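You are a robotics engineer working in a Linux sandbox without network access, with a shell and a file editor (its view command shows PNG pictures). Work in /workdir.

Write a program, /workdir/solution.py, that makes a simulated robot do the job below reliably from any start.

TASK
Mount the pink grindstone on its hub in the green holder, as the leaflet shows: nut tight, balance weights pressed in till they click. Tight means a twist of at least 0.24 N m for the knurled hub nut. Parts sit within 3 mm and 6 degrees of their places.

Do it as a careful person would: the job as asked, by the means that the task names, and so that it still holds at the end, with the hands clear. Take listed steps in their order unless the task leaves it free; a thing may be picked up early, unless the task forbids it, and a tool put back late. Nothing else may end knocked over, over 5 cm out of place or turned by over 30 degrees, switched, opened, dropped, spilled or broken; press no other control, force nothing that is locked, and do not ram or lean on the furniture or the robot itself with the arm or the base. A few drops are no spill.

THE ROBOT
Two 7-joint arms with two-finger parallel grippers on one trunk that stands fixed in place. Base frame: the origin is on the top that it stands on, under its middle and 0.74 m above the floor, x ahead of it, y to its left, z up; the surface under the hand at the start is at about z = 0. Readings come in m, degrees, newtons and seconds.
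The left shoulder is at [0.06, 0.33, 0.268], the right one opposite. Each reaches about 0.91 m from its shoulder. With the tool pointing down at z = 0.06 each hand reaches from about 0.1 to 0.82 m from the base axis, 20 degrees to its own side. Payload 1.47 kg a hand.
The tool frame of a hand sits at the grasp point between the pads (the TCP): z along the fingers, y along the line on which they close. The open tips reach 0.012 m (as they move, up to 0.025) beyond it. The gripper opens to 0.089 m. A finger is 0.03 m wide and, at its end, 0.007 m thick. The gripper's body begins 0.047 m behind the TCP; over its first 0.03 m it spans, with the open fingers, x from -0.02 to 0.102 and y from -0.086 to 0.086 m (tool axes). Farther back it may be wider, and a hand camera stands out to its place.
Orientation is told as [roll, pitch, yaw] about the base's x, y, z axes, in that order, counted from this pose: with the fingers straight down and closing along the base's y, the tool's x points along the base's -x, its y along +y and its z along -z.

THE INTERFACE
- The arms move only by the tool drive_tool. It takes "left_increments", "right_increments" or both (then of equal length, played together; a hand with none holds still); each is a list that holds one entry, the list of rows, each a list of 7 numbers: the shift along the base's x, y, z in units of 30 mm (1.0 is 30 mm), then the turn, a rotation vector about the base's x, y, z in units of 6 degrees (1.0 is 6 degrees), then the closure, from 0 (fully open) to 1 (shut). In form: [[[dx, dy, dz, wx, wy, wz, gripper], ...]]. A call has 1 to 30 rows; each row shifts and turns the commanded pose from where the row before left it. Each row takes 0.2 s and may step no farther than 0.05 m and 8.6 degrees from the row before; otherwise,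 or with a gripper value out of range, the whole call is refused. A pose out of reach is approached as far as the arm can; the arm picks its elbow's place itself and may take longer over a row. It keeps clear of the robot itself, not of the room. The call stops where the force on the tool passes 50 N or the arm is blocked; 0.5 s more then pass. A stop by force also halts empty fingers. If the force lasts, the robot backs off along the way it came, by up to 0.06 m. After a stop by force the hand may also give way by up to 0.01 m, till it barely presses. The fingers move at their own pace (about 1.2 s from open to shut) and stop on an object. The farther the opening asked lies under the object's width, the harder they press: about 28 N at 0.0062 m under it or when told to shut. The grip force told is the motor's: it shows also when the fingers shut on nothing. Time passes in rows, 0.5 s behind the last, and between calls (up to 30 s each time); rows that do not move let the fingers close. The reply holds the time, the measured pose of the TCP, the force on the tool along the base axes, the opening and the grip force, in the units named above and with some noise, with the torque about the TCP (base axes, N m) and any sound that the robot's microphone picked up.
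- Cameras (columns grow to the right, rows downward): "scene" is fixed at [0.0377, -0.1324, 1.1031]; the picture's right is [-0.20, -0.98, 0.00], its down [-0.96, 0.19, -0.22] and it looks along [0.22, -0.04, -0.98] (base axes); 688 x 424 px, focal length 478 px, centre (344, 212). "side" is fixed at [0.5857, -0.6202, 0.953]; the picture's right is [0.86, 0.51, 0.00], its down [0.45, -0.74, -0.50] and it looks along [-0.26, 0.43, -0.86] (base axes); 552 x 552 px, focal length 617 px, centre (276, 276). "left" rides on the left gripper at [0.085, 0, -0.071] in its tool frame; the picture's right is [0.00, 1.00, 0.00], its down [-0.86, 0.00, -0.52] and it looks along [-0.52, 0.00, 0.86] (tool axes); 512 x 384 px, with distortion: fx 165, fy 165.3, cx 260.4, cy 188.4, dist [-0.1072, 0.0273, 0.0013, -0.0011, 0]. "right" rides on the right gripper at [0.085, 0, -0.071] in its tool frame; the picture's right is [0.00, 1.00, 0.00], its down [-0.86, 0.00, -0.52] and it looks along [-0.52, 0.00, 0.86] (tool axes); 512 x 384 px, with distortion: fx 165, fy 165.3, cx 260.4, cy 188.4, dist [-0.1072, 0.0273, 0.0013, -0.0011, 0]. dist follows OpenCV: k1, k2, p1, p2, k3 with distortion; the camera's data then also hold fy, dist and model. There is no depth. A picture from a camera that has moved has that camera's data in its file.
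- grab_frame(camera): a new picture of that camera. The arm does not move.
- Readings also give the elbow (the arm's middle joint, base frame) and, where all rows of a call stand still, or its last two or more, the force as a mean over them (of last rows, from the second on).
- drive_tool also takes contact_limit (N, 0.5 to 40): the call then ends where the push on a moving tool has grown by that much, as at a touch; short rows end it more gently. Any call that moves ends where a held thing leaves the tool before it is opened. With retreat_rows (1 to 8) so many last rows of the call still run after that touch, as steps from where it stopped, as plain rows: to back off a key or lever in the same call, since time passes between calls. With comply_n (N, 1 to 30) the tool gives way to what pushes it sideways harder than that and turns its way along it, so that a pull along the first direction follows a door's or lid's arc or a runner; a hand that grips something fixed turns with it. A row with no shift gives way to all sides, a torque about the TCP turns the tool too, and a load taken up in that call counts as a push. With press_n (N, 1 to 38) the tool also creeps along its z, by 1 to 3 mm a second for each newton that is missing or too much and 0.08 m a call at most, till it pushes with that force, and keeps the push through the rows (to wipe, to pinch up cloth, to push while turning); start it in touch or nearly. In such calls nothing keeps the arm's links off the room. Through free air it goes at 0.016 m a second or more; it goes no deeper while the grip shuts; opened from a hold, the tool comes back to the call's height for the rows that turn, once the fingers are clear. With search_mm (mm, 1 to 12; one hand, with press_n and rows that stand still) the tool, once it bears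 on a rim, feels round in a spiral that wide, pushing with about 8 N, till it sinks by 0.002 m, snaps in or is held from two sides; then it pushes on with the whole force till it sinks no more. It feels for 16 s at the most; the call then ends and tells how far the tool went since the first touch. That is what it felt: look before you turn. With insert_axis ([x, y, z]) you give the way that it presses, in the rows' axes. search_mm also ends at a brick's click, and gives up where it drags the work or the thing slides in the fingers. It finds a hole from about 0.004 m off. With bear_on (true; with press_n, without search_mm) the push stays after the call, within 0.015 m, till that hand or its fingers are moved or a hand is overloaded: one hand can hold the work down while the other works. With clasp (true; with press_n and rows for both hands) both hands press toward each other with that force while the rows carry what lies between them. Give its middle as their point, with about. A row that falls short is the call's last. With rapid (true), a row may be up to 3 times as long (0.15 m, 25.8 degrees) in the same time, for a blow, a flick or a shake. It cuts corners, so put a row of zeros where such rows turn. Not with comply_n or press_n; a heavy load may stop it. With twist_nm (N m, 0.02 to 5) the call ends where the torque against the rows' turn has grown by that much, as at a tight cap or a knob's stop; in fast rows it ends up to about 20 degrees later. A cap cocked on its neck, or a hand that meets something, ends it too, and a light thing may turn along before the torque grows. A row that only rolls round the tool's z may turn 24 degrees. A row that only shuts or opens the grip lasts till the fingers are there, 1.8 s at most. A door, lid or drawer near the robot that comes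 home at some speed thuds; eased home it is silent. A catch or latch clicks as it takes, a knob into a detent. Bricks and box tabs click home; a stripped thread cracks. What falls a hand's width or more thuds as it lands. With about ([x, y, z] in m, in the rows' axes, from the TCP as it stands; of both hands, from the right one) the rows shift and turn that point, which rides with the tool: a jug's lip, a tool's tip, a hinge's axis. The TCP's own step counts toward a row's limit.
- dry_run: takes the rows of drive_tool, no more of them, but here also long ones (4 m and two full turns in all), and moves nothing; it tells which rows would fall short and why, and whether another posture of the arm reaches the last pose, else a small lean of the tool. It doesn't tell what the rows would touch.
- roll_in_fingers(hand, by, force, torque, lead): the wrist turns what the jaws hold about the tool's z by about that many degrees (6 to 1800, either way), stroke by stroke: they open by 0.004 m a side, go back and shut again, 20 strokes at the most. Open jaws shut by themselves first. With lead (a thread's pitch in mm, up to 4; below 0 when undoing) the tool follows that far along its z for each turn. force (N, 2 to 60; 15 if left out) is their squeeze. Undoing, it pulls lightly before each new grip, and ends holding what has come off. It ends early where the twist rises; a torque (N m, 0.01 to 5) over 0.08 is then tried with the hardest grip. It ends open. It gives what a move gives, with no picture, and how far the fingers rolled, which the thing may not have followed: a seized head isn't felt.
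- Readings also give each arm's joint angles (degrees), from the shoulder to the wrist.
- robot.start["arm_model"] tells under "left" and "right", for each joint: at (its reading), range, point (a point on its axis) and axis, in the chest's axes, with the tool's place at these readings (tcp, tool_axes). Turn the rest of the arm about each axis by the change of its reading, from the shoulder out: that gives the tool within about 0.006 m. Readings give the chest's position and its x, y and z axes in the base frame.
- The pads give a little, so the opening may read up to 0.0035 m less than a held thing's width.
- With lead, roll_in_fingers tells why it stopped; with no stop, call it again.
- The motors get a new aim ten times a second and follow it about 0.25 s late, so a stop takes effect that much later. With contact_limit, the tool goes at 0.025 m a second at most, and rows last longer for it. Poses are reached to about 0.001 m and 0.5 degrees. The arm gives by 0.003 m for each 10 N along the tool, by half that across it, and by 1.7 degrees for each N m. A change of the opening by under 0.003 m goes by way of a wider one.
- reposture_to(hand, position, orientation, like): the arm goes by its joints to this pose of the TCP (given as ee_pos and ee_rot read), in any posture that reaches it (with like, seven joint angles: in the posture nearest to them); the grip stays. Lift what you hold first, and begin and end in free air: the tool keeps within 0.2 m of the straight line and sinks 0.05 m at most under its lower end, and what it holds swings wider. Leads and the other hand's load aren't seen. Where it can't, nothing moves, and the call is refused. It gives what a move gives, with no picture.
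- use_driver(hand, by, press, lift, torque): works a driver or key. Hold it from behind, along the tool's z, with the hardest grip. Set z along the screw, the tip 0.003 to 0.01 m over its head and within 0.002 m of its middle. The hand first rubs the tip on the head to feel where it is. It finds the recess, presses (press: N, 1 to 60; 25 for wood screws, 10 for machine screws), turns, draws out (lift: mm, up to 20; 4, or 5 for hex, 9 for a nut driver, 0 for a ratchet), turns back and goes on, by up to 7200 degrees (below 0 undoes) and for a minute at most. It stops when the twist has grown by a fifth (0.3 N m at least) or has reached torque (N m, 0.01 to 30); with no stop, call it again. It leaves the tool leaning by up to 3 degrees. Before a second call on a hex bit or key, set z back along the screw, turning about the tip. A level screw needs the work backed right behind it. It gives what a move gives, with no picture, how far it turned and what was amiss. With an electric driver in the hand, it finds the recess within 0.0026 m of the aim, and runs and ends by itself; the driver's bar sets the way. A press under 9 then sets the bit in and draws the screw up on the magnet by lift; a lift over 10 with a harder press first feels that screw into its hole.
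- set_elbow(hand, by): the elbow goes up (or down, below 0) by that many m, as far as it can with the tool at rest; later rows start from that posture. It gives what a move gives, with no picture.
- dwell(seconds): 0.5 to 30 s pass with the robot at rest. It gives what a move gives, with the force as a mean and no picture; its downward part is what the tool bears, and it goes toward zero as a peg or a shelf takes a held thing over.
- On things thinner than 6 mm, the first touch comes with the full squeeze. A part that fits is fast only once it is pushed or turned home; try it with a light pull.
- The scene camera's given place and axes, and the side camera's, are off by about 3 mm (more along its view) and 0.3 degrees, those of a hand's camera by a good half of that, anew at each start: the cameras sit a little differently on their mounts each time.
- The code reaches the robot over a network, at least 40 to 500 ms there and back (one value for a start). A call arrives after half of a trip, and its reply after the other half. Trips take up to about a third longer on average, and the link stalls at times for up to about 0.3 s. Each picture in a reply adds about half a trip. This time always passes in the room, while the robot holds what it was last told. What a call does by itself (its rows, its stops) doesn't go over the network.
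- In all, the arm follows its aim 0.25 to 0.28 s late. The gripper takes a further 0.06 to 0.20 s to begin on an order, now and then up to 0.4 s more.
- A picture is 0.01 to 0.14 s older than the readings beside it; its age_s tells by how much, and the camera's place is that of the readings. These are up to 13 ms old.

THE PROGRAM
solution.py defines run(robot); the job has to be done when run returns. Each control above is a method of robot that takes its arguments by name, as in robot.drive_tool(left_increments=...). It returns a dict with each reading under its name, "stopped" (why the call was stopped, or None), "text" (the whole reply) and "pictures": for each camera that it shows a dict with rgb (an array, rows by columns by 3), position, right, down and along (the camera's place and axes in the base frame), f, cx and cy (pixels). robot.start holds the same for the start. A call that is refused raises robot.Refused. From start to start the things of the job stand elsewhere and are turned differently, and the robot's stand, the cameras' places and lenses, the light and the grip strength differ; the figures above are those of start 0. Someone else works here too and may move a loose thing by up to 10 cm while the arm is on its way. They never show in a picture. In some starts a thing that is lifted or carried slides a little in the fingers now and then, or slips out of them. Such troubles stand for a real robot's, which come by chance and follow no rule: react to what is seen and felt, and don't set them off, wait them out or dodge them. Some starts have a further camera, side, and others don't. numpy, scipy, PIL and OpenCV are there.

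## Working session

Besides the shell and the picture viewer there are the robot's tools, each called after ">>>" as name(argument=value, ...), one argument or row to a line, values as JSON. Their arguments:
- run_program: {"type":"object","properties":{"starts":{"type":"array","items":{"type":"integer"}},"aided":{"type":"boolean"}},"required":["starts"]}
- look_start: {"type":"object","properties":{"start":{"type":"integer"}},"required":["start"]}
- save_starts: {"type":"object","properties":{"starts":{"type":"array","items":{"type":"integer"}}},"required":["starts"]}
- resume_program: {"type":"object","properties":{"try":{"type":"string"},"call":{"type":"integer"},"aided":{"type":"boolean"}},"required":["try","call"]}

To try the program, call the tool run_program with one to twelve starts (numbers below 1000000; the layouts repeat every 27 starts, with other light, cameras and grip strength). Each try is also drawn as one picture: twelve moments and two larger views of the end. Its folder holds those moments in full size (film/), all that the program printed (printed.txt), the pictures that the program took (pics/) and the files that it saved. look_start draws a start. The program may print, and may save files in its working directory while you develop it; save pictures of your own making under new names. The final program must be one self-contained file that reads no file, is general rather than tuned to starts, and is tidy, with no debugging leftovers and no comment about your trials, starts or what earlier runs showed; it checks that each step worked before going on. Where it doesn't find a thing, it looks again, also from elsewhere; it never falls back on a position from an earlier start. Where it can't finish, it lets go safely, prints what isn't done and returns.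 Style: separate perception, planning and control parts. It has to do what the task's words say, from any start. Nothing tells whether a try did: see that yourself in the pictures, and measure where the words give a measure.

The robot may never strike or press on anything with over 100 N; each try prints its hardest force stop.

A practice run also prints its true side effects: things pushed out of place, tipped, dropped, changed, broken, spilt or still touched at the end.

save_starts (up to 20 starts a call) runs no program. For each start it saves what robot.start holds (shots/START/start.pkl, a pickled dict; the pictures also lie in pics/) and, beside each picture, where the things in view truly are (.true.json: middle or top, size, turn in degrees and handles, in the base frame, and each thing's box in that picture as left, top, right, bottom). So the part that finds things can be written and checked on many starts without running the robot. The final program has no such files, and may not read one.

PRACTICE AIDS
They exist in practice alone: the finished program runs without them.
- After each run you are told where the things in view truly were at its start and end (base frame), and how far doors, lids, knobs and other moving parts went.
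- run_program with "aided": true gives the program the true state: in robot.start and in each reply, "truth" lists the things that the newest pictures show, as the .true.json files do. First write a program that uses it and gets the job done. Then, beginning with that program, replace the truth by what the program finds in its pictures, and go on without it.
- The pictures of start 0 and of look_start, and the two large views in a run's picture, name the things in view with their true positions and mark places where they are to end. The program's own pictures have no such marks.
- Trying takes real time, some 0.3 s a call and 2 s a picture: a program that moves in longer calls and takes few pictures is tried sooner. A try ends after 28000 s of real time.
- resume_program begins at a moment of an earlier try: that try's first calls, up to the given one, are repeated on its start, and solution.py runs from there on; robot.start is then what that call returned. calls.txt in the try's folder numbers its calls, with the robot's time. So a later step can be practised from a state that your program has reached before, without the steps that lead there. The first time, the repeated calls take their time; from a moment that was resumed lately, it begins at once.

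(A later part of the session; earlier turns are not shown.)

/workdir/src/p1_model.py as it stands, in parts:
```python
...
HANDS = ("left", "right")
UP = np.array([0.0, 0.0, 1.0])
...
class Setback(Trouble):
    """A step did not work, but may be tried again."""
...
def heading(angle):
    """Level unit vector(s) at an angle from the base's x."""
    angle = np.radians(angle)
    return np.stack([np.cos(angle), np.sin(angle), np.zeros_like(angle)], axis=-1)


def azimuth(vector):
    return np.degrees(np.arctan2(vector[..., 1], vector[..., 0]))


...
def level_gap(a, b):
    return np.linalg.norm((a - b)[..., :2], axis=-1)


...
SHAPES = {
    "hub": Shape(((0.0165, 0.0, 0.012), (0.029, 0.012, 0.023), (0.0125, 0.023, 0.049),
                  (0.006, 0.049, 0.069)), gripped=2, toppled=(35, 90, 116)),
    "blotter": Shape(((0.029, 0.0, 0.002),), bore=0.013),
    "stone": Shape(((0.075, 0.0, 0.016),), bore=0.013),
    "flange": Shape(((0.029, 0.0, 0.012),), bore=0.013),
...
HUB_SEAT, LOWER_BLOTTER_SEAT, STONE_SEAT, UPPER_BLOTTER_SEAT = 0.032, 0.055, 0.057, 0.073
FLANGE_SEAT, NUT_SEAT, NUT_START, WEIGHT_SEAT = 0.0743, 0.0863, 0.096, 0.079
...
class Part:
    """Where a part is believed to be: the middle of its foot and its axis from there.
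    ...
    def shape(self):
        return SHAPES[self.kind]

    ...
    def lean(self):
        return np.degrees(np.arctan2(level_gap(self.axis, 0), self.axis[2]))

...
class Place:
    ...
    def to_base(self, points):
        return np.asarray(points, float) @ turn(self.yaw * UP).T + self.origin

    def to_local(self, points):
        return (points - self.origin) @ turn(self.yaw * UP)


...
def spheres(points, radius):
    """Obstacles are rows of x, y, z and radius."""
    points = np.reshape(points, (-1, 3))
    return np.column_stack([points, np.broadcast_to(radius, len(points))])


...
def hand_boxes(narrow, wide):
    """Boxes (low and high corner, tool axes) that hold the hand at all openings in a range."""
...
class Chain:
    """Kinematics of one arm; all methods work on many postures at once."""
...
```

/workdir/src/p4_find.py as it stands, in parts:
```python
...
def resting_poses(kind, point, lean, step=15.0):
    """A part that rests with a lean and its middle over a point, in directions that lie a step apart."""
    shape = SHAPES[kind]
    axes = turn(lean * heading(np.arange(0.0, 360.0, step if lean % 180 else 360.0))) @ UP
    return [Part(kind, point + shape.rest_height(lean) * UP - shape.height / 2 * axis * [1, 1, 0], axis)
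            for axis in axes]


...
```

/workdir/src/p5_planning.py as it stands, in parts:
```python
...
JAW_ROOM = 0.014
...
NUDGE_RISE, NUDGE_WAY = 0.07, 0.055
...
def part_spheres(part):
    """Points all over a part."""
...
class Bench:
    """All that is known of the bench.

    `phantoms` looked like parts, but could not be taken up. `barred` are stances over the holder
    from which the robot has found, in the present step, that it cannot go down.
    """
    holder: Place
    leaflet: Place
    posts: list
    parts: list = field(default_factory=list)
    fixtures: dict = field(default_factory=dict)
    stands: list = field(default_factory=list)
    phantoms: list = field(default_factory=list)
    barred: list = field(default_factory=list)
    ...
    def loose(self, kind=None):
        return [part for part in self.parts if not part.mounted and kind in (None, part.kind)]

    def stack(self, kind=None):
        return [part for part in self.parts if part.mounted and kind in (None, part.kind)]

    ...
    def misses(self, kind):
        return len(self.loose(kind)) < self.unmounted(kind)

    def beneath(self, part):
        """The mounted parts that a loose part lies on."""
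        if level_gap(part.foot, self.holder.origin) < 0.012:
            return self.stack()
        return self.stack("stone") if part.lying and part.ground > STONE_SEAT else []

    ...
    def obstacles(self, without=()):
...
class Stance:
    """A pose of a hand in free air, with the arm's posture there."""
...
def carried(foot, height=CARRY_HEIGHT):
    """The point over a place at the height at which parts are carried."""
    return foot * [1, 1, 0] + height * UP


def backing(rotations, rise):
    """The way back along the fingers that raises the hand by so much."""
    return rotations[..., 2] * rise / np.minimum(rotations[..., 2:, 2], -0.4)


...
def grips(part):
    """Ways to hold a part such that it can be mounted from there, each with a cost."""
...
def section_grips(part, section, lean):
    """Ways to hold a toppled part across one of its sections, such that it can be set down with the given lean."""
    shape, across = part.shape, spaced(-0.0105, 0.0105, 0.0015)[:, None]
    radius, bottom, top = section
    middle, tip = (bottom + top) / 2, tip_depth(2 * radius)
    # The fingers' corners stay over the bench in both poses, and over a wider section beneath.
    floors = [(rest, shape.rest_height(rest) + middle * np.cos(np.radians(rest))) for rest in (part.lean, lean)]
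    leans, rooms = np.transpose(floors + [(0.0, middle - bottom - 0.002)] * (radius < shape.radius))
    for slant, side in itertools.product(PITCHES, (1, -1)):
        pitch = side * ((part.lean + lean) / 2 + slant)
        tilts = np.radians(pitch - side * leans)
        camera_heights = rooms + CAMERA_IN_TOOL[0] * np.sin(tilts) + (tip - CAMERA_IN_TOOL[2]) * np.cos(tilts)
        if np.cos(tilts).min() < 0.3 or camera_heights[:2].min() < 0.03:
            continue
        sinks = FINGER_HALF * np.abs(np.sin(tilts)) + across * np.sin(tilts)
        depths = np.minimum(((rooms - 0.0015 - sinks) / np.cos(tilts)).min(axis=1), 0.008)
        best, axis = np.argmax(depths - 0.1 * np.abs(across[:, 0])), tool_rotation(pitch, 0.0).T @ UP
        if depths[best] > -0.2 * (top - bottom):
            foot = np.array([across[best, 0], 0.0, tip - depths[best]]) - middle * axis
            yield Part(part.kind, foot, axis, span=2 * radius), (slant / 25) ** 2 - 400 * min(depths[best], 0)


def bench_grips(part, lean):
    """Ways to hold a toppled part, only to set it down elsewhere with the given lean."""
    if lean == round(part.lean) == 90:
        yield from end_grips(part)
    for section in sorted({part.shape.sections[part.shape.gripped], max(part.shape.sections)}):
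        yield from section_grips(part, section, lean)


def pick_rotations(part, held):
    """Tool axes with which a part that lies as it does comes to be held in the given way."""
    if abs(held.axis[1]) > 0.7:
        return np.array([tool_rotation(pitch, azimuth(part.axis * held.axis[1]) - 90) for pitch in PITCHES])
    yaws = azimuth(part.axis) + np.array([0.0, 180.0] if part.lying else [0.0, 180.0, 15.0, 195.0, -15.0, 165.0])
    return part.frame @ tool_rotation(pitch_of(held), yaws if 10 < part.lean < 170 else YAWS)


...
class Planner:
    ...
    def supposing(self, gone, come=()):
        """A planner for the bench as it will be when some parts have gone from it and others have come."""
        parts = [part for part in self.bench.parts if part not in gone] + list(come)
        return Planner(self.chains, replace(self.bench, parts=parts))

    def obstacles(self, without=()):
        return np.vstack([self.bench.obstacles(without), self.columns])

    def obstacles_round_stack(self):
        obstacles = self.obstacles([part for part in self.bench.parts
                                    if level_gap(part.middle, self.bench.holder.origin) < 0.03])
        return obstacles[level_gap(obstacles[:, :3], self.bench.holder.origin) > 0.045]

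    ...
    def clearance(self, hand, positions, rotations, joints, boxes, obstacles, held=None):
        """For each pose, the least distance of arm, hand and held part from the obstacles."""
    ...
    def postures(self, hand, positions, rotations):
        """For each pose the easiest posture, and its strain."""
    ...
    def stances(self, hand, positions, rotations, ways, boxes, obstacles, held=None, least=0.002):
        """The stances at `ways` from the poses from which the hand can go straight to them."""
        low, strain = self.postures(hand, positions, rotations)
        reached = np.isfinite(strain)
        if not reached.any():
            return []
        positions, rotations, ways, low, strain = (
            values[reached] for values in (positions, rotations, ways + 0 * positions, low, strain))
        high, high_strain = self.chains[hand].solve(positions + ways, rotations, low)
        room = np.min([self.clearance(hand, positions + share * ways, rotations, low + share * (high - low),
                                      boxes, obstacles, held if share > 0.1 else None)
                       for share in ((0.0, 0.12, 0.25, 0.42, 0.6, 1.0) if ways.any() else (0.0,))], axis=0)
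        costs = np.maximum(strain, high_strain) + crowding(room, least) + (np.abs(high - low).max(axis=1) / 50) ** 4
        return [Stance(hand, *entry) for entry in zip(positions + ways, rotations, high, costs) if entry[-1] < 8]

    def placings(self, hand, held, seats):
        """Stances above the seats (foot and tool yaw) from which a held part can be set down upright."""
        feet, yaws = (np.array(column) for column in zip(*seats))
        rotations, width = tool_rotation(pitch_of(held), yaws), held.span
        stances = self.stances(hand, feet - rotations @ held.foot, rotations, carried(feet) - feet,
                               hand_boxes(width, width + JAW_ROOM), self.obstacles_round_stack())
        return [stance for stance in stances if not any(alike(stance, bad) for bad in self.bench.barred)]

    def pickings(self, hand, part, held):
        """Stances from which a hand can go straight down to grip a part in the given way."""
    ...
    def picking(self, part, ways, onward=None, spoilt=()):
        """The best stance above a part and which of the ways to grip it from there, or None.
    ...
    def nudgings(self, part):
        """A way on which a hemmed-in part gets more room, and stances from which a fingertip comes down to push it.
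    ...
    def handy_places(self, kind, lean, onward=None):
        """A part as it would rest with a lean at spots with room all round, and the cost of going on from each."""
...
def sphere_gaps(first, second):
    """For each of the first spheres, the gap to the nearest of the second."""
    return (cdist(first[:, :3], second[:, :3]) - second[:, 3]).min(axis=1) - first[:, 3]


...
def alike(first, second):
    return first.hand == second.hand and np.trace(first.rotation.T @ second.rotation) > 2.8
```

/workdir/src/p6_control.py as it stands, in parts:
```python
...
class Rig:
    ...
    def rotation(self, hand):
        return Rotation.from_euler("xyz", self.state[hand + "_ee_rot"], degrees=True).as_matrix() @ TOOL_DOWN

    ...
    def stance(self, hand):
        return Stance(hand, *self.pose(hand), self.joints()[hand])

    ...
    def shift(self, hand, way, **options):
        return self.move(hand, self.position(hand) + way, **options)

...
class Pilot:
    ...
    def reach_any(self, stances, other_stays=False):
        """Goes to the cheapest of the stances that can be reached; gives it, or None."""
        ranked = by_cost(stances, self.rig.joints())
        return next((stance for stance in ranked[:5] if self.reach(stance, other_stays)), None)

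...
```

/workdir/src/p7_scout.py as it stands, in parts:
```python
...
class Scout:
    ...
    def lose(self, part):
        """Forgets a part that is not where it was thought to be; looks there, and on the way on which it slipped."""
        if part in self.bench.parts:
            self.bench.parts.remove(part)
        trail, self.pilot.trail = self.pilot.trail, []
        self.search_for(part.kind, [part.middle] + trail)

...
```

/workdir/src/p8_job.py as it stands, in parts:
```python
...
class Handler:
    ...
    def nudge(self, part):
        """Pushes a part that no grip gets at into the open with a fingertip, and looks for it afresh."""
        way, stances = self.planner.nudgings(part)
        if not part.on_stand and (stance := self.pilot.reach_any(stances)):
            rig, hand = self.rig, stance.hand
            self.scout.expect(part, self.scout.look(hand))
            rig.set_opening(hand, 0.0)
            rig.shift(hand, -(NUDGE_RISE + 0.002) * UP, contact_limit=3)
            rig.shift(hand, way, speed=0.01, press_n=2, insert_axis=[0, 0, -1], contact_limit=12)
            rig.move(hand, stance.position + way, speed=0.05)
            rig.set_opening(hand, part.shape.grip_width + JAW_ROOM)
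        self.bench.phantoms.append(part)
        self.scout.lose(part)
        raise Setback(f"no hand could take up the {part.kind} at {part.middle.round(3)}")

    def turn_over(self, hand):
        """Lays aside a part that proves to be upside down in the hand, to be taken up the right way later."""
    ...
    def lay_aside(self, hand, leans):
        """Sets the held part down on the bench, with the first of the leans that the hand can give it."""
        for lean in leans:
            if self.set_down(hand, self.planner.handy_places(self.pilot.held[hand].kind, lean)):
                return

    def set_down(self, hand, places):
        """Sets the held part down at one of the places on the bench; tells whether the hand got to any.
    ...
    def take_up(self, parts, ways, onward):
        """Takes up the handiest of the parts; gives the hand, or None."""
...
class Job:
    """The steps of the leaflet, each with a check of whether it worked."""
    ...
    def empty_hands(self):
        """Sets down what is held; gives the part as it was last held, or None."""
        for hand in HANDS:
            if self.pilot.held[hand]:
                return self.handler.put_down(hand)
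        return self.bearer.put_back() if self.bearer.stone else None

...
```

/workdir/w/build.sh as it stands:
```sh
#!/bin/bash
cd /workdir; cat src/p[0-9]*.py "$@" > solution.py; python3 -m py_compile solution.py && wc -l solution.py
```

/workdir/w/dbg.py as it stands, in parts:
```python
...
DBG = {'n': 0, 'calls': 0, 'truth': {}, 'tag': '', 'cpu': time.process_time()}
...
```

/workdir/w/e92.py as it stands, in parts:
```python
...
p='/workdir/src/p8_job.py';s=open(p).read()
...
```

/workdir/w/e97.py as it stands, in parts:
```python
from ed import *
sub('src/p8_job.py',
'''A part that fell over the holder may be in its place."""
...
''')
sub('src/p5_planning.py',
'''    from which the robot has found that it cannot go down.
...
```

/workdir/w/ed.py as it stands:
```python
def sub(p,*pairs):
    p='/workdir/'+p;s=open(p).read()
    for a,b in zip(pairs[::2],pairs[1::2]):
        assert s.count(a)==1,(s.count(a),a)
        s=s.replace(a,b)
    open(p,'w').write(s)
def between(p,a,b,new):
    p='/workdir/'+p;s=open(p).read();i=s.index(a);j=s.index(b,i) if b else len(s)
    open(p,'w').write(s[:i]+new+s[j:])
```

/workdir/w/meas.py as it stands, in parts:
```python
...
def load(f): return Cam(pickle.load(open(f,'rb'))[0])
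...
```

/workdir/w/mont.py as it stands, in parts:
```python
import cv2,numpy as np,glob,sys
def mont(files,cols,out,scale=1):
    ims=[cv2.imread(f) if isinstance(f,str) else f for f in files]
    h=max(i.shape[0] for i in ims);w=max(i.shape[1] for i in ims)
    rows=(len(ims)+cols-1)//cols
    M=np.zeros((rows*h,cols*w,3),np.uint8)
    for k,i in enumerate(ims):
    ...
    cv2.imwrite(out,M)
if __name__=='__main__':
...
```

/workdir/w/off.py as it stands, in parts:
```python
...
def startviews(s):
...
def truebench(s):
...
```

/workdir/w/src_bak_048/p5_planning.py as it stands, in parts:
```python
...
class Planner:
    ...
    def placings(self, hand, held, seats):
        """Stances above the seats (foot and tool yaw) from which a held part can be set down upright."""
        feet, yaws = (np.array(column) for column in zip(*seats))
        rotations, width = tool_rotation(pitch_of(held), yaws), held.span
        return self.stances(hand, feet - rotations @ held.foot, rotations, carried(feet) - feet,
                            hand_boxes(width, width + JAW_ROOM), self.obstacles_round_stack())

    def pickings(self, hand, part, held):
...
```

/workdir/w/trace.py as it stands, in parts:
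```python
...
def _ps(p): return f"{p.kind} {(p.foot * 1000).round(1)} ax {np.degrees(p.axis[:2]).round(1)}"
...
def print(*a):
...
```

```bash
cd /workdir && ls runs/056_start4004/pics | grep png | sort -n | awk -F_ '$1>330 && $1<400' | tr '\n' ' '; ls runs/056_start4004/pics | wc -l; ls runs/056_start4004/pics | grep png | sort -n | tail -2; grep -c grab runs/056_start4004/calls.txt; cat > w/t99.py <<'E'
import sys; sys.path.insert(0,'/workdir/w')
from off import *
S,_=startviews(0); ch={h:Chain(S,h) for h in HANDS}
b=truebench(4004%27)
o=b.holder.origin
b.parts=[Part(k,o+z*UP,mounted=True) for k,z in (('hub',HUB_SEAT),('stone',STONE_SEAT),('flange',FLANGE_SEAT),('nut',NUT_SEAT))]
for sgn in (1,-1):
    ax=heading(37.)*sgn; p=Part('weight',np.array([.273,-.227,.006])-ax*.0115,ax); b.parts=b.stack()+[p]
    P=Planner(ch,b)
    print('pick',P.picking(p,grips(p)), [P.picking(p,bench_grips(p,l)) for l in (0,90)])
    t=time.time(); way,st=P.nudgings(p); print(way,azimuth(way),len(st),time.time()-t)
    for s in sorted(st,key=lambda s:s.cost)[:5]:
        low=s.position-backing(s.rotation,NUDGE_RISE)
        print(s.hand,s.position,low,'z',s.rotation[:,2],'x',s.rotation[:,0],round(s.cost,1))
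E
python3 w/t99.py
```

```text
332_right.png 335_right.png 340_left.png 344_left.png 355_left.png 358_left.png 367_left.png 371_left.png 375_right.png 379_right.png 389_right.png 395_right.png 1508
2727_left.png
2730_left.png
750
pick None [None, None]Traceback (most recent call last):
  File "/workdir/w/t99.py", line 11, in <module>
    t=time.time(); way,st=P.nudgings(p); print(way,azimuth(way),len(st),time.time()-t)
                                                   ~~~~~~~^^^^^
  File "<string>", line 47, in azimuth
TypeError: 'NoneType' object is not subscriptable
```

```bash
cd /workdir && for n in 355_left 358_left 367_left 371_left; do python3 -c "
import json;d=json.load(open('runs/056_start4004/pics/$n.json'));print('$n',d['position'],d['along'],d['right'])"; done; python3 - <<'E'
import cv2,numpy as np
d='/workdir/runs/056_start4004/pics/'
im=[cv2.imread(d+n+'.png') for n in ('358_left','367_left')]
cv2.imwrite('/workdir/w/o.png',np.hstack([cv2.resize(i,None,fx=1.3,fy=1.3,interpolation=cv2.INTER_CUBIC) for i in im]))
E
sed -i 's/print(way,azimuth(way),len(st)/print(way,len(st)/' w/t99.py; python3 w/t99.py
```

```text
355_left [0.2861, -0.1058, 0.23] [0.4266, 0.2895, -0.8568] [-0.557, 0.8305, 0.0032]
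358_left [0.2879, -0.1035, 0.2079] [0.4352, 0.2893, -0.8526] [-0.5582, 0.8297, -0.0034]
367_left [0.2886, -0.1042, 0.2257] [0.4279, 0.2886, -0.8566] [-0.5582, 0.8297, 0.0007]
371_left [0.3751, -0.0981, 0.2245] [-0.2879, 0.4344, -0.8535] [-0.8307, -0.5567, -0.0031]
pick None [None, None]
None 0 8.46790885925293
pick None [None, None]
None 0 8.662440538406372
```

View /workdir/w/o.png

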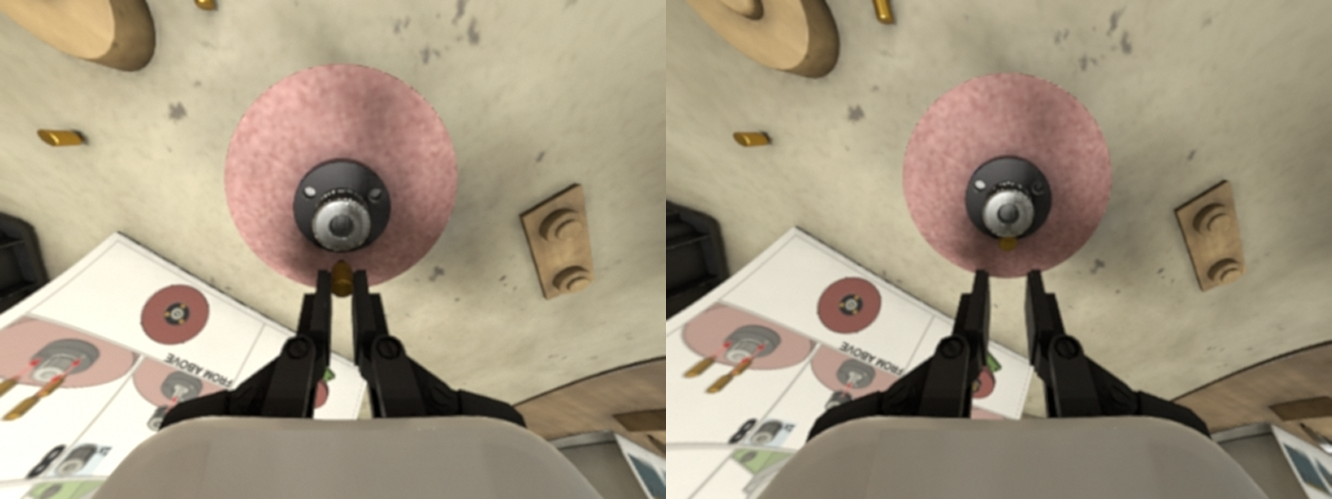

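```bash
cd /workdir && python3 - <<'E'
import json,glob,re,cv2,numpy as np
d='/workdir/runs/056_start4004/pics/'
F=sorted(glob.glob(d+'*.json'),key=lambda f:int(f.split('/')[-1].split('_')[0]))
F=[f for f in F if not f.split('/')[-1].startswith('000')]
calls=[l.split() for l in open(d+'../calls.txt')]
G=[int(c[0]) for c in calls if c[3]=='grab_frame']
print(len(F),len(G))
pick=[]
for g,f in zip(G,F):
    if g>360 and g+2<len(calls) and calls[g][3]=='drive_tool' and calls[g+1][3]=='drive_tool':
        j=json.load(open(f)); 
        R=np.array([j['right'],j['down'],j['along']]).T@np.array([[0,1,0],[-.86,0,-.52],[-.52,0,.86]])
        tcp=np.array(j['position'])-R@[.085,0,-.071]
        print(g,f.split('/')[-1],tcp.round(3),'x',R[:,0].round(2),'z',R[:,2].round(2), 'tip',(tcp+R[:,2]*.024).round(3)); pick.append(F.index(f))
im=[cv2.imread(F[i][:-4]+'png') for i in (pick[0],pick[0]+2)]
cv2.imwrite('/workdir/w/o.png',np.hstack([cv2.resize(i,None,fx=1.3,fy=1.3,interpolation=cv2.INTER_CUBIC) for i in im]))
E
```

```text
750 750
365 413_left.json [ 0.2   -0.185  0.102] x [ 0.5  -0.29  0.82] z [ 0.71 -0.41 -0.58] tip [ 0.217 -0.195  0.088]
569 625_left.json [ 0.2   -0.186  0.103] x [ 0.49 -0.29  0.83] z [ 0.71 -0.41 -0.57] tip [ 0.218 -0.196  0.089]
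774 836_left.json [ 0.2   -0.186  0.102] x [ 0.5  -0.29  0.82] z [ 0.71 -0.41 -0.58] tip [ 0.218 -0.196  0.088]
980 1048_left.json [ 0.201 -0.186  0.103] x [ 0.5  -0.29  0.83] z [ 0.72 -0.41 -0.57] tip [ 0.218 -0.195  0.089]
1185 1257_left.json [ 0.201 -0.185  0.102] x [ 0.5  -0.29  0.82] z [ 0.71 -0.41 -0.58] tip [ 0.218 -0.195  0.088]
1390 1467_left.json [ 0.2   -0.185  0.102] x [ 0.5  -0.29  0.82] z [ 0.71 -0.41 -0.58] tip [ 0.217 -0.195  0.088]
1594 1674_left.json [ 0.2   -0.184  0.102] x [ 0.5  -0.29  0.82] z [ 0.71 -0.41 -0.58] tip [ 0.217 -0.194  0.089]
1799 1883_left.json [ 0.2   -0.185  0.102] x [ 0.5  -0.29  0.82] z [ 0.71 -0.41 -0.57] tip [ 0.217 -0.195  0.088]
2003 2091_left.json [ 0.2   -0.186  0.103] x [ 0.5  -0.29  0.82] z [ 0.71 -0.41 -0.58] tip [ 0.217 -0.195  0.089]
2207 2298_left.json [ 0.2   -0.185  0.102] x [ 0.5  -0.29  0.82] z [ 0.71 -0.41 -0.58] tip [ 0.217 -0.195  0.088]
2411 2505_left.json [ 0.2   -0.185  0.102] x [ 0.5  -0.29  0.82] z [ 0.71 -0.41 -0.58] tip [ 0.218 -0.195  0.088]
2617 2714_left.json [ 0.201 -0.186  0.103] x [ 0.5  -0.29  0.82] z [ 0.71 -0.41 -0.58] tip [ 0.218 -0.196  0.089]
```

View /workdir/w/o.png

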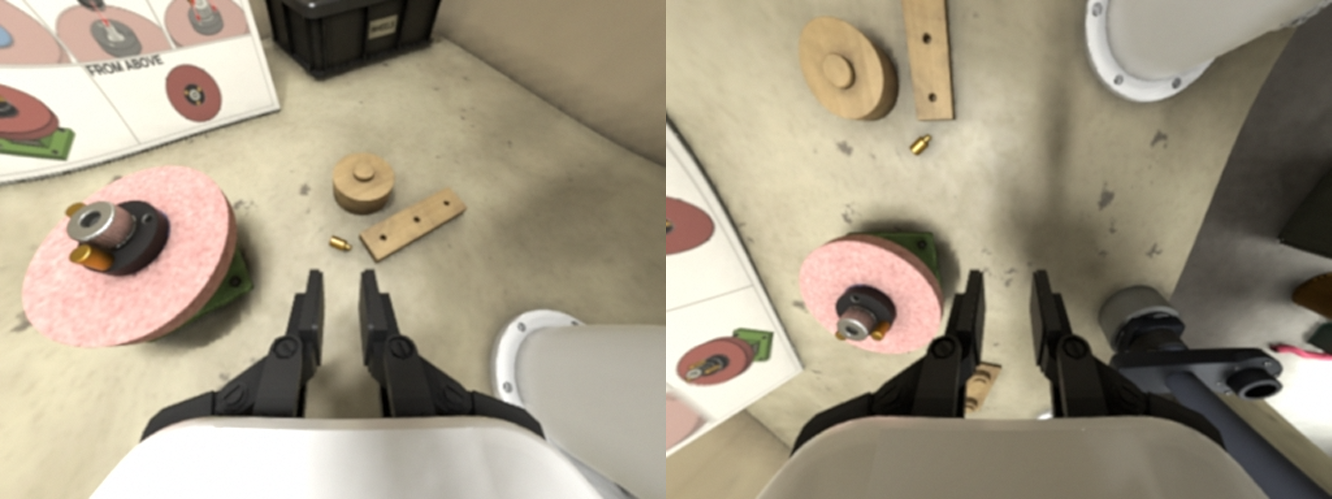

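```bash
cd /workdir && cat > w/t99.py <<'E'
import sys; sys.path.insert(0,'/workdir/w')
from off import *
S,_=startviews(0); ch={h:Chain(S,h) for h in HANDS}
b=truebench(4004%27)
o=b.holder.origin
b.surveyed=True
b.parts=[Part(k,o+z*UP,mounted=True) for k,z in (('hub',HUB_SEAT),('stone',STONE_SEAT),('flange',FLANGE_SEAT),('nut',NUT_SEAT))]
ax=heading(37.); p=Part('weight',np.array([.273,-.227,.006])-ax*.0115,ax); b.parts=b.stack()+[p]
P=Planner(ch,b)
for name,ways in (('mount',grips(p)),('0',bench_grips(p,0)),('90',bench_grips(p,90))):
    for held,c in ways:
        R=pick_rotations(p,held); pos=p.foot-R@held.foot
        out=[]
        for h in HANDS:
            q,strain=P.postures(h,pos,R)
            room=P.clearance(h,pos,R,q,hand_boxes(held.span,held.span+JAW_ROOM),P.obstacles([p]))
            out.append(h[0]+' '+' '.join('%.0f/%.1f'%(r*1000,s) for r,s,rr in zip(room,strain,R) if rr[2,2]<0)+' n%d'%len(P.pickings(h,p,held)))
        print(name,(held.middle*1000).round(),held.axis.round(2),round(c,1),out)
t=time.time(); way,st=P.nudgings(p); print(way,len(st),time.time()-t)
for s in sorted(st,key=lambda s:s.cost)[:5]:
    low=s.position-backing(s.rotation,NUDGE_RISE)
    print(s.hand,s.position,low,'z',s.rotation[:,2],'x',s.rotation[:,0],round(s.cost,1))
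E
python3 w/t99.py
```

```text
mount [ 8.  0. 26.] [ 0.71  0.   -0.71] 0 ['l -6/0.3 n0', 'r -6/0.0 n0']
mount [-8.  0. 26.] [-0.71  0.   -0.71] 0 ['l 0/0.3 n0', 'r 0/inf n0']
mount [ 9.  0. 26.] [ 0.57  0.   -0.82] 0 ['l -29/0.3 n0', 'r -29/0.0 n0']
mount [-9.  0. 26.] [-0.57  0.   -0.82] 0 ['l -6/0.3 n0', 'r -6/inf n0']
0 [-9.  0. 28.] [-0.5   0.   -0.87] 0.4 ['l -16/0.4 n0', 'r -16/inf n0']
90 [12.  0. 22.] [0. 1. 0.] 2.5 ['l -3/1.0 -4/1.4 -3/0.3 -11/inf -3/0.2 -16/inf -6/1.6 n0', 'r -3/0.7 -4/0.1 -3/0.7 -11/0.4 -3/0.3 -16/1.2 -6/0.2 n0']
90 [12.  0. 22.] [ 0. -1.  0.] 2.5 ['l -0/0.0 -4/0.0 -1/0.0 -11/0.2 -2/inf -16/0.2 -10/inf n0', 'r -0/0.9 -4/0.6 -1/0.2 -11/0.3 -2/0.1 -16/1.3 -10/0.1 n0']
90 [-12.   0.  22.] [0. 1. 0.] 2.5 ['l -0/1.0 -1/1.3 -4/0.2 -2/inf -11/0.4 -3/inf -23/1.6 n0', 'r -0/0.9 -1/0.2 -4/0.6 -2/0.2 -11/0.2 -3/1.0 -23/0.2 n0']
90 [-12.   0.  22.] [ 0. -1.  0.] 2.5 ['l -3/0.0 -3/0.0 -4/0.0 -3/0.2 -11/inf -3/0.3 -23/inf n0', 'r -3/0.7 -3/0.7 -4/0.1 -3/0.3 -11/0.1 -3/0.9 -23/0.1 n0']
90 [-3.  0. 20.] [ 1.  0. -0.] 0.0 ['l -2/0.0 n0', 'r -2/0.7 n0']
90 [ 3.  0. 20.] [-1.  0. -0.] 0.0 ['l -2/0.0 n0', 'r -2/2.3 n0']
90 [-13.   0.  21.] [0.97 0.   0.26] 0.4 ['l 6/0.0 n0', 'r 6/inf n0']
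90 [13.  0. 21.] [-0.97  0.    0.26] 0.4 ['l 6/0.0 n0', 'r 6/inf n0']
90 [ 8.  0. 22.] [ 0.97  0.   -0.26] 0.4 ['l -3/0.0 n0', 'r -3/0.0 n0']
90 [-8.  0. 22.] [-0.97  0.   -0.26] 0.4 ['l -3/0.0 n0', 'r -3/inf n0']
90 [-13.   0.  21.] [0.87 0.   0.5 ] 1.4 ['l -50/0.1 n0', 'r -9/inf n0']
90 [13.  0. 21.] [-0.87  0.    0.5 ] 1.4 ['l -50/0.1 n0', 'r -9/inf n0']
90 [ 8.  0. 24.] [ 0.87  0.   -0.5 ] 1.4 ['l -2/0.1 n0', 'r -2/0.0 n0']
90 [-8.  0. 24.] [-0.87  0.   -0.5 ] 1.4 ['l -2/0.1 n0', 'r -2/inf n0']
90 [-13.   0.  21.] [0.71 0.   0.71] 3.2 ['l -93/0.1 n0', 'r -38/inf n0']
90 [-8.  0. 26.] [-0.71  0.   -0.71] 3.2 ['l 0/0.3 n0', 'r 0/inf n0']
[-0.055  0.     0.   ] 10 1.5577499866485596
left [ 0.29  -0.228  0.103] [ 0.309 -0.226  0.033] z [ 0.258  0.023 -0.966] x [0.962 0.084 0.259] 1.5
left [ 0.29  -0.228  0.103] [ 0.309 -0.226  0.033] z [ 0.258  0.023 -0.966] x [-0.962 -0.084 -0.259] 1.5
left [ 0.204 -0.172  0.103] [ 0.29  -0.222  0.033] z [ 0.709 -0.41  -0.574] x [ 0.497 -0.287  0.819] 1.8
left [ 0.25  -0.198  0.105] [ 0.298 -0.226  0.035] z [ 0.533 -0.308 -0.788] x [ 0.682 -0.394  0.616] 2.7
left [ 0.25  -0.198  0.105] [ 0.298 -0.226  0.035] z [ 0.533 -0.308 -0.788] x [-0.682  0.394 -0.616] 2.7
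```

```bash
cd /workdir && cat > w/e98.py <<'E'
from ed import *
sub('src/p8_job.py',
'''            rig.shift(hand, -(NUDGE_RISE + 0.002) * UP, contact_limit=3)
''','''            rig.shift(hand, -backing(stance.rotation, NUDGE_RISE + 0.002), contact_limit=3)
''')
sub('src/p5_planning.py',
'''        if depths[best] > -0.2 * (top - bottom):
            foot = np.array([across[best, 0], 0.0, tip - depths[best]]) - middle * axis
            yield Part(part.kind, foot, axis, span=2 * radius), (slant / 25) ** 2 - 400 * min(depths[best], 0)
''','''        for spot in sorted({best, 0, len(across) - 1}):
            if depths[spot] > -0.2 * (top - bottom):
                foot = np.array([across[spot, 0], 0.0, tip - depths[spot]]) - middle * axis
                yield (Part(part.kind, foot, axis, span=2 * radius),
                       (slant / 25) ** 2 - 400 * min(depths[spot], 0) + 2 * (spot != best))
''',
'''    """Ways to hold a toppled part across one of its sections, such that it can be set down with the given lean."""
''','''    """Ways to hold a toppled part across one of its sections, such that it can be set down with the given lean.

    It is held where the fingers reach deepest or, for cramped places, near either of their sides.
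    """
''')
E
cd w && python3 e98.py && cd .. && cat > w/t100.py <<'E'
import sys; sys.path.insert(0,'/workdir/w')
from off import *
S,_=startviews(0); ch={h:Chain(S,h) for h in HANDS}
part=int(sys.argv[1]); kind=sys.argv[2]
for s in range(part,27,2):
    rng=np.random.default_rng(s)
    b=truebench(s); b.surveyed=True; o=b.holder.origin
    W=[p.foot for p in b.loose(kind)]
    b.parts=[Part(k,o+z*UP,mounted=True) for k,z in (('hub',HUB_SEAT),('stone',STONE_SEAT),('flange',FLANGE_SEAT),('nut',NUT_SEAT))]
    P=Planner(ch,b); ob=P.obstacles(); low=ob[ob[:,2]-ob[:,3]<0.03]*[1,1,0,1]; flat=ob[ob[:,2]<0.11]*[1,1,0,1]
    n=tried=0
    while n<4:
        c=W[rng.integers(len(W))]*[1,1,0]+rng.uniform(.04,.11)*heading(rng.uniform(0,360)); ax=heading(rng.uniform(0,360))
        sh=SHAPES[kind]; p=Part(kind,c+sh.radius*UP-ax*sh.height/2,ax)
        if sphere_gaps(part_spheres(p)*[1,1,0,1],low).min()<0.003 or np.abs(b.holder.to_local(c)[:2]).max()<0.06: continue
        tried+=1
        if sphere_gaps(spheres(c,0),flat)[0]>0.03: continue
        n+=1; b.parts=b.stack()+[p]; t=time.time()
        if P.picking(p,grips(p)): r='direct'
        elif (q:=P.picking(p,bench_grips(p,0)) or P.picking(p,bench_grips(p,90))): r='aside %s c%.1f'%((q[1].middle*1000).round(),q[0].cost)
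        elif P.nudgings(p)[1]: r='nudge'
        else: r='NONE'
        print(s,tried,c[:2],round(float(azimuth(ax))),'holder %.3f'%level_gap(c,o),'post %.3f'%min(level_gap(c,x) for x in b.posts),r,'%.1fs'%(time.time()-t),flush=True)
E
export OMP_NUM_THREADS=1 OPENBLAS_NUM_THREADS=1; (timeout 280 python3 w/t100.py 0 weight > w/o0.txt & timeout 280 python3 w/t100.py 1 weight > w/o1.txt; wait); cat w/o0.txt w/o1.txt | grep -o "direct\|aside\|nudge\|NONE" | sort | uniq -c; cat w/o0.txt w/o1.txt | grep "nudge\|NONE"; cat w/o0.txt w/o1.txt | awk '{m[$1]=$2} END{for(k in m) s+=m[k]; print s}'
```

```text
     10 NONE
     42 aside
      7 direct
     17 nudge
4 4 [ 0.133 -0.38 ] -76 holder 0.356 post 0.089 nudge 1.4s
4 45 [ 0.096 -0.413] -30 holder 0.405 post 0.091 NONE 2.2s
4 52 [ 0.044 -0.237] -21 holder 0.321 post 0.095 nudge 1.5s
6 2 [ 0.254 -0.027] 19 holder 0.092 post 0.255 nudge 3.8s
6 16 [ 0.232 -0.392] 76 holder 0.338 post 0.183 nudge 1.4s
8 10 [ 0.305 -0.14 ] -179 holder 0.068 post 0.310 NONE 15.0s
8 14 [ 0.231 -0.094] 134 holder 0.095 post 0.250 nudge 3.9s
8 15 [ 0.245 -0.085] -102 holder 0.080 post 0.260 nudge 5.5s
10 10 [ 0.32  -0.148] 138 holder 0.082 post 0.317 nudge 2.1s
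12 10 [ 0.583 -0.14 ] 171 holder 0.227 post 0.556 nudge 2.3s
12 22 [ 0.395 -0.102] 175 holder 0.085 post 0.405 nudge 4.6s
1 11 [ 0.149 -0.025] -68 holder 0.100 post 0.151 NONE 12.8s
1 15 [ 0.081 -0.036] -121 holder 0.159 post 0.089 NONE 9.6s
5 7 [ 0.401 -0.113] 0 holder 0.074 post 0.404 NONE 14.9s
5 10 [ 0.41  -0.101] -72 holder 0.089 post 0.418 nudge 2.4s
9 3 [ 0.398 -0.112] 175 holder 0.071 post 0.403 NONE 14.0s
9 6 [ 0.41  -0.228] -160 holder 0.075 post 0.364 nudge 6.5s
13 8 [ 0.133 -0.281] 1 holder 0.284 post 0.087 nudge 1.2s
13 11 [ 0.22  -0.362] 58 holder 0.306 post 0.163 nudge 1.2s
15 10 [ 0.282 -0.136] 14 holder 0.078 post 0.295 nudge 4.6s
15 12 [ 0.387 -0.125] 126 holder 0.063 post 0.386 NONE 11.2s
17 22 [ 0.309 -0.232] -161 holder 0.074 post 0.267 nudge 5.0s
19 1 [ 0.343 -0.11 ] -79 holder 0.090 post 0.359 nudge 2.2s
19 30 [ 0.388 -0.432] -68 holder 0.272 post 0.343 nudge 1.7s
21 1 [ 0.4 -0.1] 32 holder 0.076 post 0.411 NONE 11.9s
21 8 [ 0.543 -0.133] 49 holder 0.221 post 0.521 NONE 8.1s
21 10 [ 0.545 -0.124] -5 holder 0.221 post 0.527 NONE 7.7s
417
Traceback (most recent call last):
  File "/workdir/w/t100.py", line 7, in <module>
    b=truebench(s); b.surveyed=True; o=b.holder.origin
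  File "/workdir/w/off.py", line 20, in truebench
    l=LAY[s];lf=[t for t in l['T'] if t['name']=='leaflet'][0]
      ~~~^^^
KeyError: 14
Traceback (most recent call last):
  File "/workdir/w/t100.py", line 7, in <module>
    b=truebench(s); b.surveyed=True; o=b.holder.origin
  File "/workdir/w/off.py", line 20, in truebench
    l=LAY[s];lf=[t for t in l['T'] if t['name']=='leaflet'][0]
      ~~~^^^
KeyError: 25
```

```bash
cd /workdir && cat > w/e99.py <<'E'
from ed import *
sub('src/p8_job.py',
'''        if not part.on_stand and (stance := self.pilot.reach_any(stances)):
''','''        if stance := self.pilot.reach_any([] if part.on_stand else stances):
''',
'''        self.scout.lose(part)
        raise Setback(f"no hand could take up''','''        self.scout.lose(part)
        if stance and self.bench.misses(part.kind):
            self.bench.barred.append(stance)
        raise Setback(f"no hand could take up''')
sub('src/p5_planning.py',
'''    `phantoms` looked like parts, but could not be taken up. `barred` are stances over the holder
    from which the robot has found, in the present step, that it cannot go down.
''','''    `phantoms` looked like parts, but could not be taken up; `barred` are stances that have failed in the present step.
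''',
'''    def beneath(self, part):
''','''    def bars(self, stance):
        return any(alike(stance, bad) and np.linalg.norm(stance.position - bad.position) < 0.03 for bad in self.barred)

    def beneath(self, part):
''',
'''        return [Stance(hand, *entry) for entry in zip(positions + ways, rotations, high, costs) if entry[-1] < 8]
''','''        stances = [Stance(hand, *entry) for entry in zip(positions + ways, rotations, high, costs)]
        return [stance for stance in stances if stance.cost < 8 and not self.bench.bars(stance)]
''',
'''        stances = self.stances(hand, feet - rotations @ held.foot, rotations, carried(feet) - feet,
                               hand_boxes(width, width + JAW_ROOM), self.obstacles_round_stack())
        return [stance for stance in stances if not any(alike(stance, bad) for bad in self.bench.barred)]
''','''        return self.stances(hand, feet - rotations @ held.foot, rotations, carried(feet) - feet,
                            hand_boxes(width, width + JAW_ROOM), self.obstacles_round_stack())
''')
E
cd w && python3 e99.py && cd .. && grep -n "def resting_poses" -A8 src/*.py && cat > w/t101.py <<'E'

def _w(self):
    if DBG.get('laid'): return
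    DBG['laid'] = True
    b, h = self.bench, self.handler
    rng = np.random.default_rng(int(self.rig.state['time_s'] * 10))
    groups = [[b.holder.to_base([-0.088, 0.0, 0]), b.holder.to_base([0.0, 0.088, 0])],
              [b.holder.to_base([0.02, 0.085, 0]), b.holder.to_base([0.0, -0.088, 0])],
              [b.fixtures['block'].to_base(p) for p in ([-0.083, 0.012, 0], [0.083, 0.012, 0], [0.03, -0.036, 0], [-0.03, -0.036, 0])]]
    for part, spots in zip(list(b.loose('weight')), groups):
        part = min(b.loose('weight'), key=lambda p: level_gap(p.middle, part.middle))
        places = [(pose, 0.0) for spot in spots for pose in resting_poses('weight', spot, 50, 45.0)] + [(Part('weight', spot), 0.0) for spot in spots]
        try:
            if hand := h.take_up([part], grips, partial(self.planner.supposing([part]).settings, places)):
                h.set_down(hand, places)
        except Setback as s:
            print('FAKE setback', s); self.empty_hands()
    print('FAKE laid', [(b.holder.to_local(p.middle) * 1000).round() for p in b.loose('weight')])
Job.clear_round_holder = _w
ATTEMPTS = 6
E
w/build.sh w/dbg.py w/trace.py w/t101.py; awk 'length>120' src/*.py
```

```text
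src/p4_find.py:34:def resting_poses(kind, point, lean, step=15.0):
src/p4_find.py-35-    """A part that rests with a lean and its middle over a point, in directions that lie a step apart."""
src/p4_find.py-36-    shape = SHAPES[kind]
src/p4_find.py-37-    axes = turn(lean * heading(np.arange(0.0, 360.0, step if lean % 180 else 360.0))) @ UP
src/p4_find.py-38-    return [Part(kind, point + shape.rest_height(lean) * UP - shape.height / 2 * axis * [1, 1, 0], axis)
src/p4_find.py-39-            for axis in axes]
src/p4_find.py-40-
src/p4_find.py-41-
src/p4_find.py-42-def fit_resting(views, poses, reach):
2706 solution.py
```

>>> run_program(
  starts=[4004,181,183],
  aided=true,
)

```text
start 4004: the program ran to its end; ended at 1073 s after 484 calls; force stops 0; side effects: none; picture: runs/057_start4004/film.png
truly, at the start (base frame, m): wheel hub middle [0.359, 0.399, 0.035], turned 25.0 degrees; blue card blotter middle [0.262, 0.235, 0.021], turned -108.0 degrees; pink grindstone middle [0.323, -0.284, 0.038], turned -88.0 degrees; blue card blotter middle [0.233, 0.144, 0.021], turned -108.0 degrees; outer flange middle [0.169, 0.038, 0.006], turned 19.0 degrees; knurled hub nut middle [0.182, -0.184, 0.01], turned -146.0 degrees; brass balance weight middle [0.178, -0.117, 0.012], turned 119.0 degrees; brass balance weight middle [0.339, -0.174, 0.012], turned 121.0 degrees; brass balance weight middle [0.43, -0.298, 0.012], turned 166.0 degrees; wheel rest middle [0.323, -0.284, 0.019], turned -88.0 degrees; leaflet middle [0.644, -0.066, 0.133], turned -98.0 degrees; weight block middle [0.255, -0.31, 0.007], turned -90.0 degrees; blotter board middle [0.248, 0.19, 0.013], turned -108.0 degrees
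truly, at the end (base frame, m): wheel hub middle [0.33, -0.075, 0.066], turned 88.0 degrees; blue card blotter middle [0.33, -0.075, 0.056], turned -140.0 degrees; pink grindstone middle [0.33, -0.075, 0.065], turned -80.0 degrees; blue card blotter middle [0.33, -0.075, 0.073], turned -137.0 degrees; outer flange middle [0.33, -0.075, 0.08], turned 3.0 degrees; knurled hub nut middle [0.33, -0.075, 0.095], turned -134.0 degrees; brass balance weight middle [0.331, -0.097, 0.091], turned -132.0 degrees; brass balance weight middle [0.31, -0.065, 0.091], turned -145.0 degrees; brass balance weight middle [0.348, -0.063, 0.091], turned 125.0 degrees; blotter board middle [0.248, 0.19, 0.013], turned -108.0 degrees; weight block middle [0.255, -0.31, 0.007], turned -90.0 degrees; wheel rest middle [0.324, -0.283, 0.019], turned -89.0 degrees
FAKE laid [array([-1., 87., 11.]), array([21., 84., 11.]), array([ -88., -152.,   11.])]

start 181: the program ran to its end; ended at 951 s after 493 calls; force stops 0; side effects: none; picture: runs/057_start181/film.png
truly, at the start (base frame, m): wheel hub middle [0.098, -0.074, 0.035], turned -75.0 degrees; blue card blotter middle [0.086, 0.173, 0.021], turned -50.0 degrees; pink grindstone middle [0.427, -0.285, 0.038], turned -48.0 degrees; blue card blotter middle [0.148, 0.1, 0.021], turned -50.0 degrees; outer flange middle [0.184, -0.223, 0.006], turned 112.0 degrees; knurled hub nut middle [0.346, -0.455, 0.01], turned 119.0 degrees; brass balance weight middle [0.265, -0.436, 0.012], turned -9.0 degrees; brass balance weight middle [0.355, -0.049, 0.012], turned -83.0 degrees; brass balance weight middle [0.459, -0.497, 0.012], turned -94.0 degrees; leaflet middle [0.515, 0.034, 0.133], turned -42.0 degrees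; weight block middle [0.399, -0.393, 0.007], turned -45.0 degrees; wheel rest middle [0.427, -0.285, 0.019], turned -48.0 degrees
truly, at the end (base frame, m): wheel hub middle [0.286, -0.174, 0.066], turned -45.0 degrees; blue card blotter middle [0.287, -0.174, 0.073], turned -34.0 degrees; pink grindstone middle [0.286, -0.173, 0.065], turned -71.0 degrees; blue card blotter middle [0.287, -0.174, 0.056], turned -93.0 degrees; outer flange middle [0.287, -0.174, 0.08], turned 113.0 degrees; knurled hub nut middle [0.286, -0.174, 0.095], turned 122.0 degrees; brass balance weight middle [0.307, -0.165, 0.091], turned 62.0 degrees; brass balance weight middle [0.284, -0.195, 0.091], turned -73.0 degrees; brass balance weight middle [0.269, -0.161, 0.091], turned 50.0 degrees; blotter board middle [0.117, 0.136, 0.013], turned -50.0 degrees; weight block middle [0.399, -0.393, 0.007], turned -45.0 degrees; leaflet middle [0.515, 0.034, 0.133], turned -42.0 degrees; wheel rest middle [0.427, -0.285, 0.019], turned -47.0 degrees
FAKE laid [array([ 0., 87., 12.]), array([19., 85., 12.]), array([ -93., -316.,   12.])]
Setback: no hand could take up the flange at [ 0.184 -0.223  0.006].

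start 183: the program ran to its end; ended at 966 s after 560 calls; force stops 0; side effects: none; picture: runs/057_start183/film.png
truly, at the start (base frame, m): wheel hub middle [0.155, 0.03, 0.035], turned 144.0 degrees; blue card blotter middle [0.34, 0.331, 0.021], turned -91.0 degrees; pink grindstone middle [0.374, -0.246, 0.038], turned -86.0 degrees; blue card blotter middle [0.338, 0.235, 0.021], turned -91.0 degrees; outer flange middle [0.209, 0.269, 0.006], turned -139.0 degrees; knurled hub nut middle [0.239, 0.085, 0.01], turned -141.0 degrees; brass balance weight middle [0.421, -0.02, 0.012], turned -160.0 degrees; brass balance weight middle [0.097, -0.241, 0.012], turned 76.0 degrees; brass balance weight middle [0.448, -0.142, 0.012], turned 27.0 degrees; wheel rest middle [0.374, -0.246, 0.019], turned -86.0 degrees; leaflet middle [0.587, -0.098, 0.133], turned -89.0 degrees; blotter board middle [0.339, 0.283, 0.013], turned -91.0 degrees; weight block middle [0.255, -0.31, 0.007], turned -90.0 degrees
truly, at the end (base frame, m): wheel hub middle [0.33, -0.075, 0.066], turned 180.0 degrees; blue card blotter middle [0.33, -0.075, 0.073], turned -122.0 degrees; pink grindstone middle [0.331, -0.075, 0.065], turned -65.0 degrees; blue card blotter middle [0.33, -0.075, 0.056], turned -103.0 degrees; outer flange middle [0.33, -0.075, 0.08], turned -123.0 degrees; knurled hub nut middle [0.33, -0.075, 0.095], turned -166.0 degrees; brass balance weight middle [0.35, -0.065, 0.091], turned 174.0 degrees; brass balance weight middle [0.312, -0.063, 0.091], turned 179.0 degrees; brass balance weight middle [0.329, -0.097, 0.091], turned -38.0 degrees; weight block middle [0.255, -0.31, 0.007], turned -90.0 degrees; wheel rest middle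 [0.374, -0.245, 0.019], turned -86.0 degrees
FAKE setback the weight slipped out of the left hand
FAKE laid [array([-0., 88., 12.]), array([ 80., -48.,  12.]), array([ -85., -146.,   12.])]
Setback: the nut slipped out of the right hand.
Setback: the weight first had to be moved to where there is more room.
```

```bash
cd /workdir && cat > w/t102.py <<'E'

_nd = Planner.nudgings
def _w(self, part):
    way, st = _nd(self, part)
    return way, [replace(s, cost=s.cost + 10 * abs(s.rotation[2, 2] + DBG['want'])) for s in st]
Planner.nudgings = _w
_sg = section_grips
def shifted(part, lean):
    return [(h, c) for h, c in _sg(part, part.shape.sections[part.shape.gripped], lean) if abs(c - 2) < 1e-6]
def _test(self):
    b, h = self.bench, self.handler
    def near(p): return min(b.loose('weight'), key=lambda q: level_gap(q.middle, p))
    for start, want in zip([p.middle for p in b.loose('weight')], (0.57, 0.79, 0.57)):
        DBG['want'] = want
        try:
            part = near(start); others = [p.middle for p in b.loose('weight') if p is not part]
            def it(): return max(b.loose('weight'), key=lambda q: min(level_gap(q.middle, o) for o in others))
            hand = h.take_up([part], grips, None)
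            h.lay_aside(hand, (50, 0))
            part = it(); before = part.middle; lean = part.lean
            try: h.nudge(part)
            except Setback: pass
            part = it()
            print('TEST nudge lean %.0f -> %.0f moved %.0f mm, count %d' % (lean, part.lean, 1000 * level_gap(part.middle, before), len(b.loose('weight'))))
            if part.lying:
                planner = self.planner.supposing([part]); places = planner.handy_places('weight', 90)
                hand = h.take_up([part], partial(shifted, lean=90), partial(planner.settings, places))
                print('TEST shifted', hand, hand and h.pilot.held[hand].middle, hand and h.set_down(hand, places), _ps(it()))
        except Setback as s:
            print('TEST setback', s); p = self.empty_hands()
            if p: self.scout.lose(p)
Job.steps = lambda self: [(partial(_test, self), lambda: True)]
E
w/build.sh w/dbg.py w/trace.py w/t102.py; grep -A22 ">> nudge" runs/057_start181/log.txt | grep "drive\|nudge\|repos" | cut -c1-190 | head -9;  grep -A40 ">> nudge" runs/057_start181/log.txt | grep ">> note" | cut -c1-200
```

```text
2718 solution.py
>> nudge [flange [ 184.6 -223.6    0. ] ax [0. 0.]]
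    497.3 repos r  [ 330.5 -330.   307.9] [0.0, 0.1, 179.8] F [0.0, -0.4, -0.2] Mz -0.02 w 0.0716 0.1 dq0 
    499.8 repos l  [ 176.4 -207.7  102. ] [-15.0, 0.0, 25.2] F [0.2, -0.5, 0.5] Mz -0.01 w 0.085 0.0 dq3 
   view 66 left persist/mount_flange/fetch/nudge
    503.3 drive l  [ 177.  -207.5  101.2] [-15.0, 0.1, 25.2] F [0.5, 0.0, -0.4] Mz 0.0 w 0.0003 22.9  
    507.2 drive l contact_limit=3 [ 184.9 -224.6   36.5] [-15.0, 0.0, 25.2] F [0.3, -0.2, 0.4] Mz 0.03 w 0.0003 22.1  STOP stopped in row 6 (left hand): the force on the tool changed by as m
    513.8 drive l press_n=2 contact_limit=12 [ 136.6 -197.1   36.5] [-15.0, 0.0, 25.2] F [-0.2, 0.6, 1.9] Mz 0.01 w 0.0003 22.6  
    516.3 drive l  [ 129.5 -179.6  101.1] [-15.2, 0.1, 25.2] F [-0.4, -0.2, -0.2] Mz 0.01 w 0.0003 23.1  
    518.2 drive l  [ 129.6 -179.7  101. ] [-15.2, 0.1, 25.2] F [-0.3, 0.7, 0.2] Mz 0.03 w 0.0723 0.1  
>> note [[flange [ 153.5 -210.8    0. ] ax [0. 0.]; weight [ 224.6 -111.8   -0. ] ax [0. 0.]]]
```

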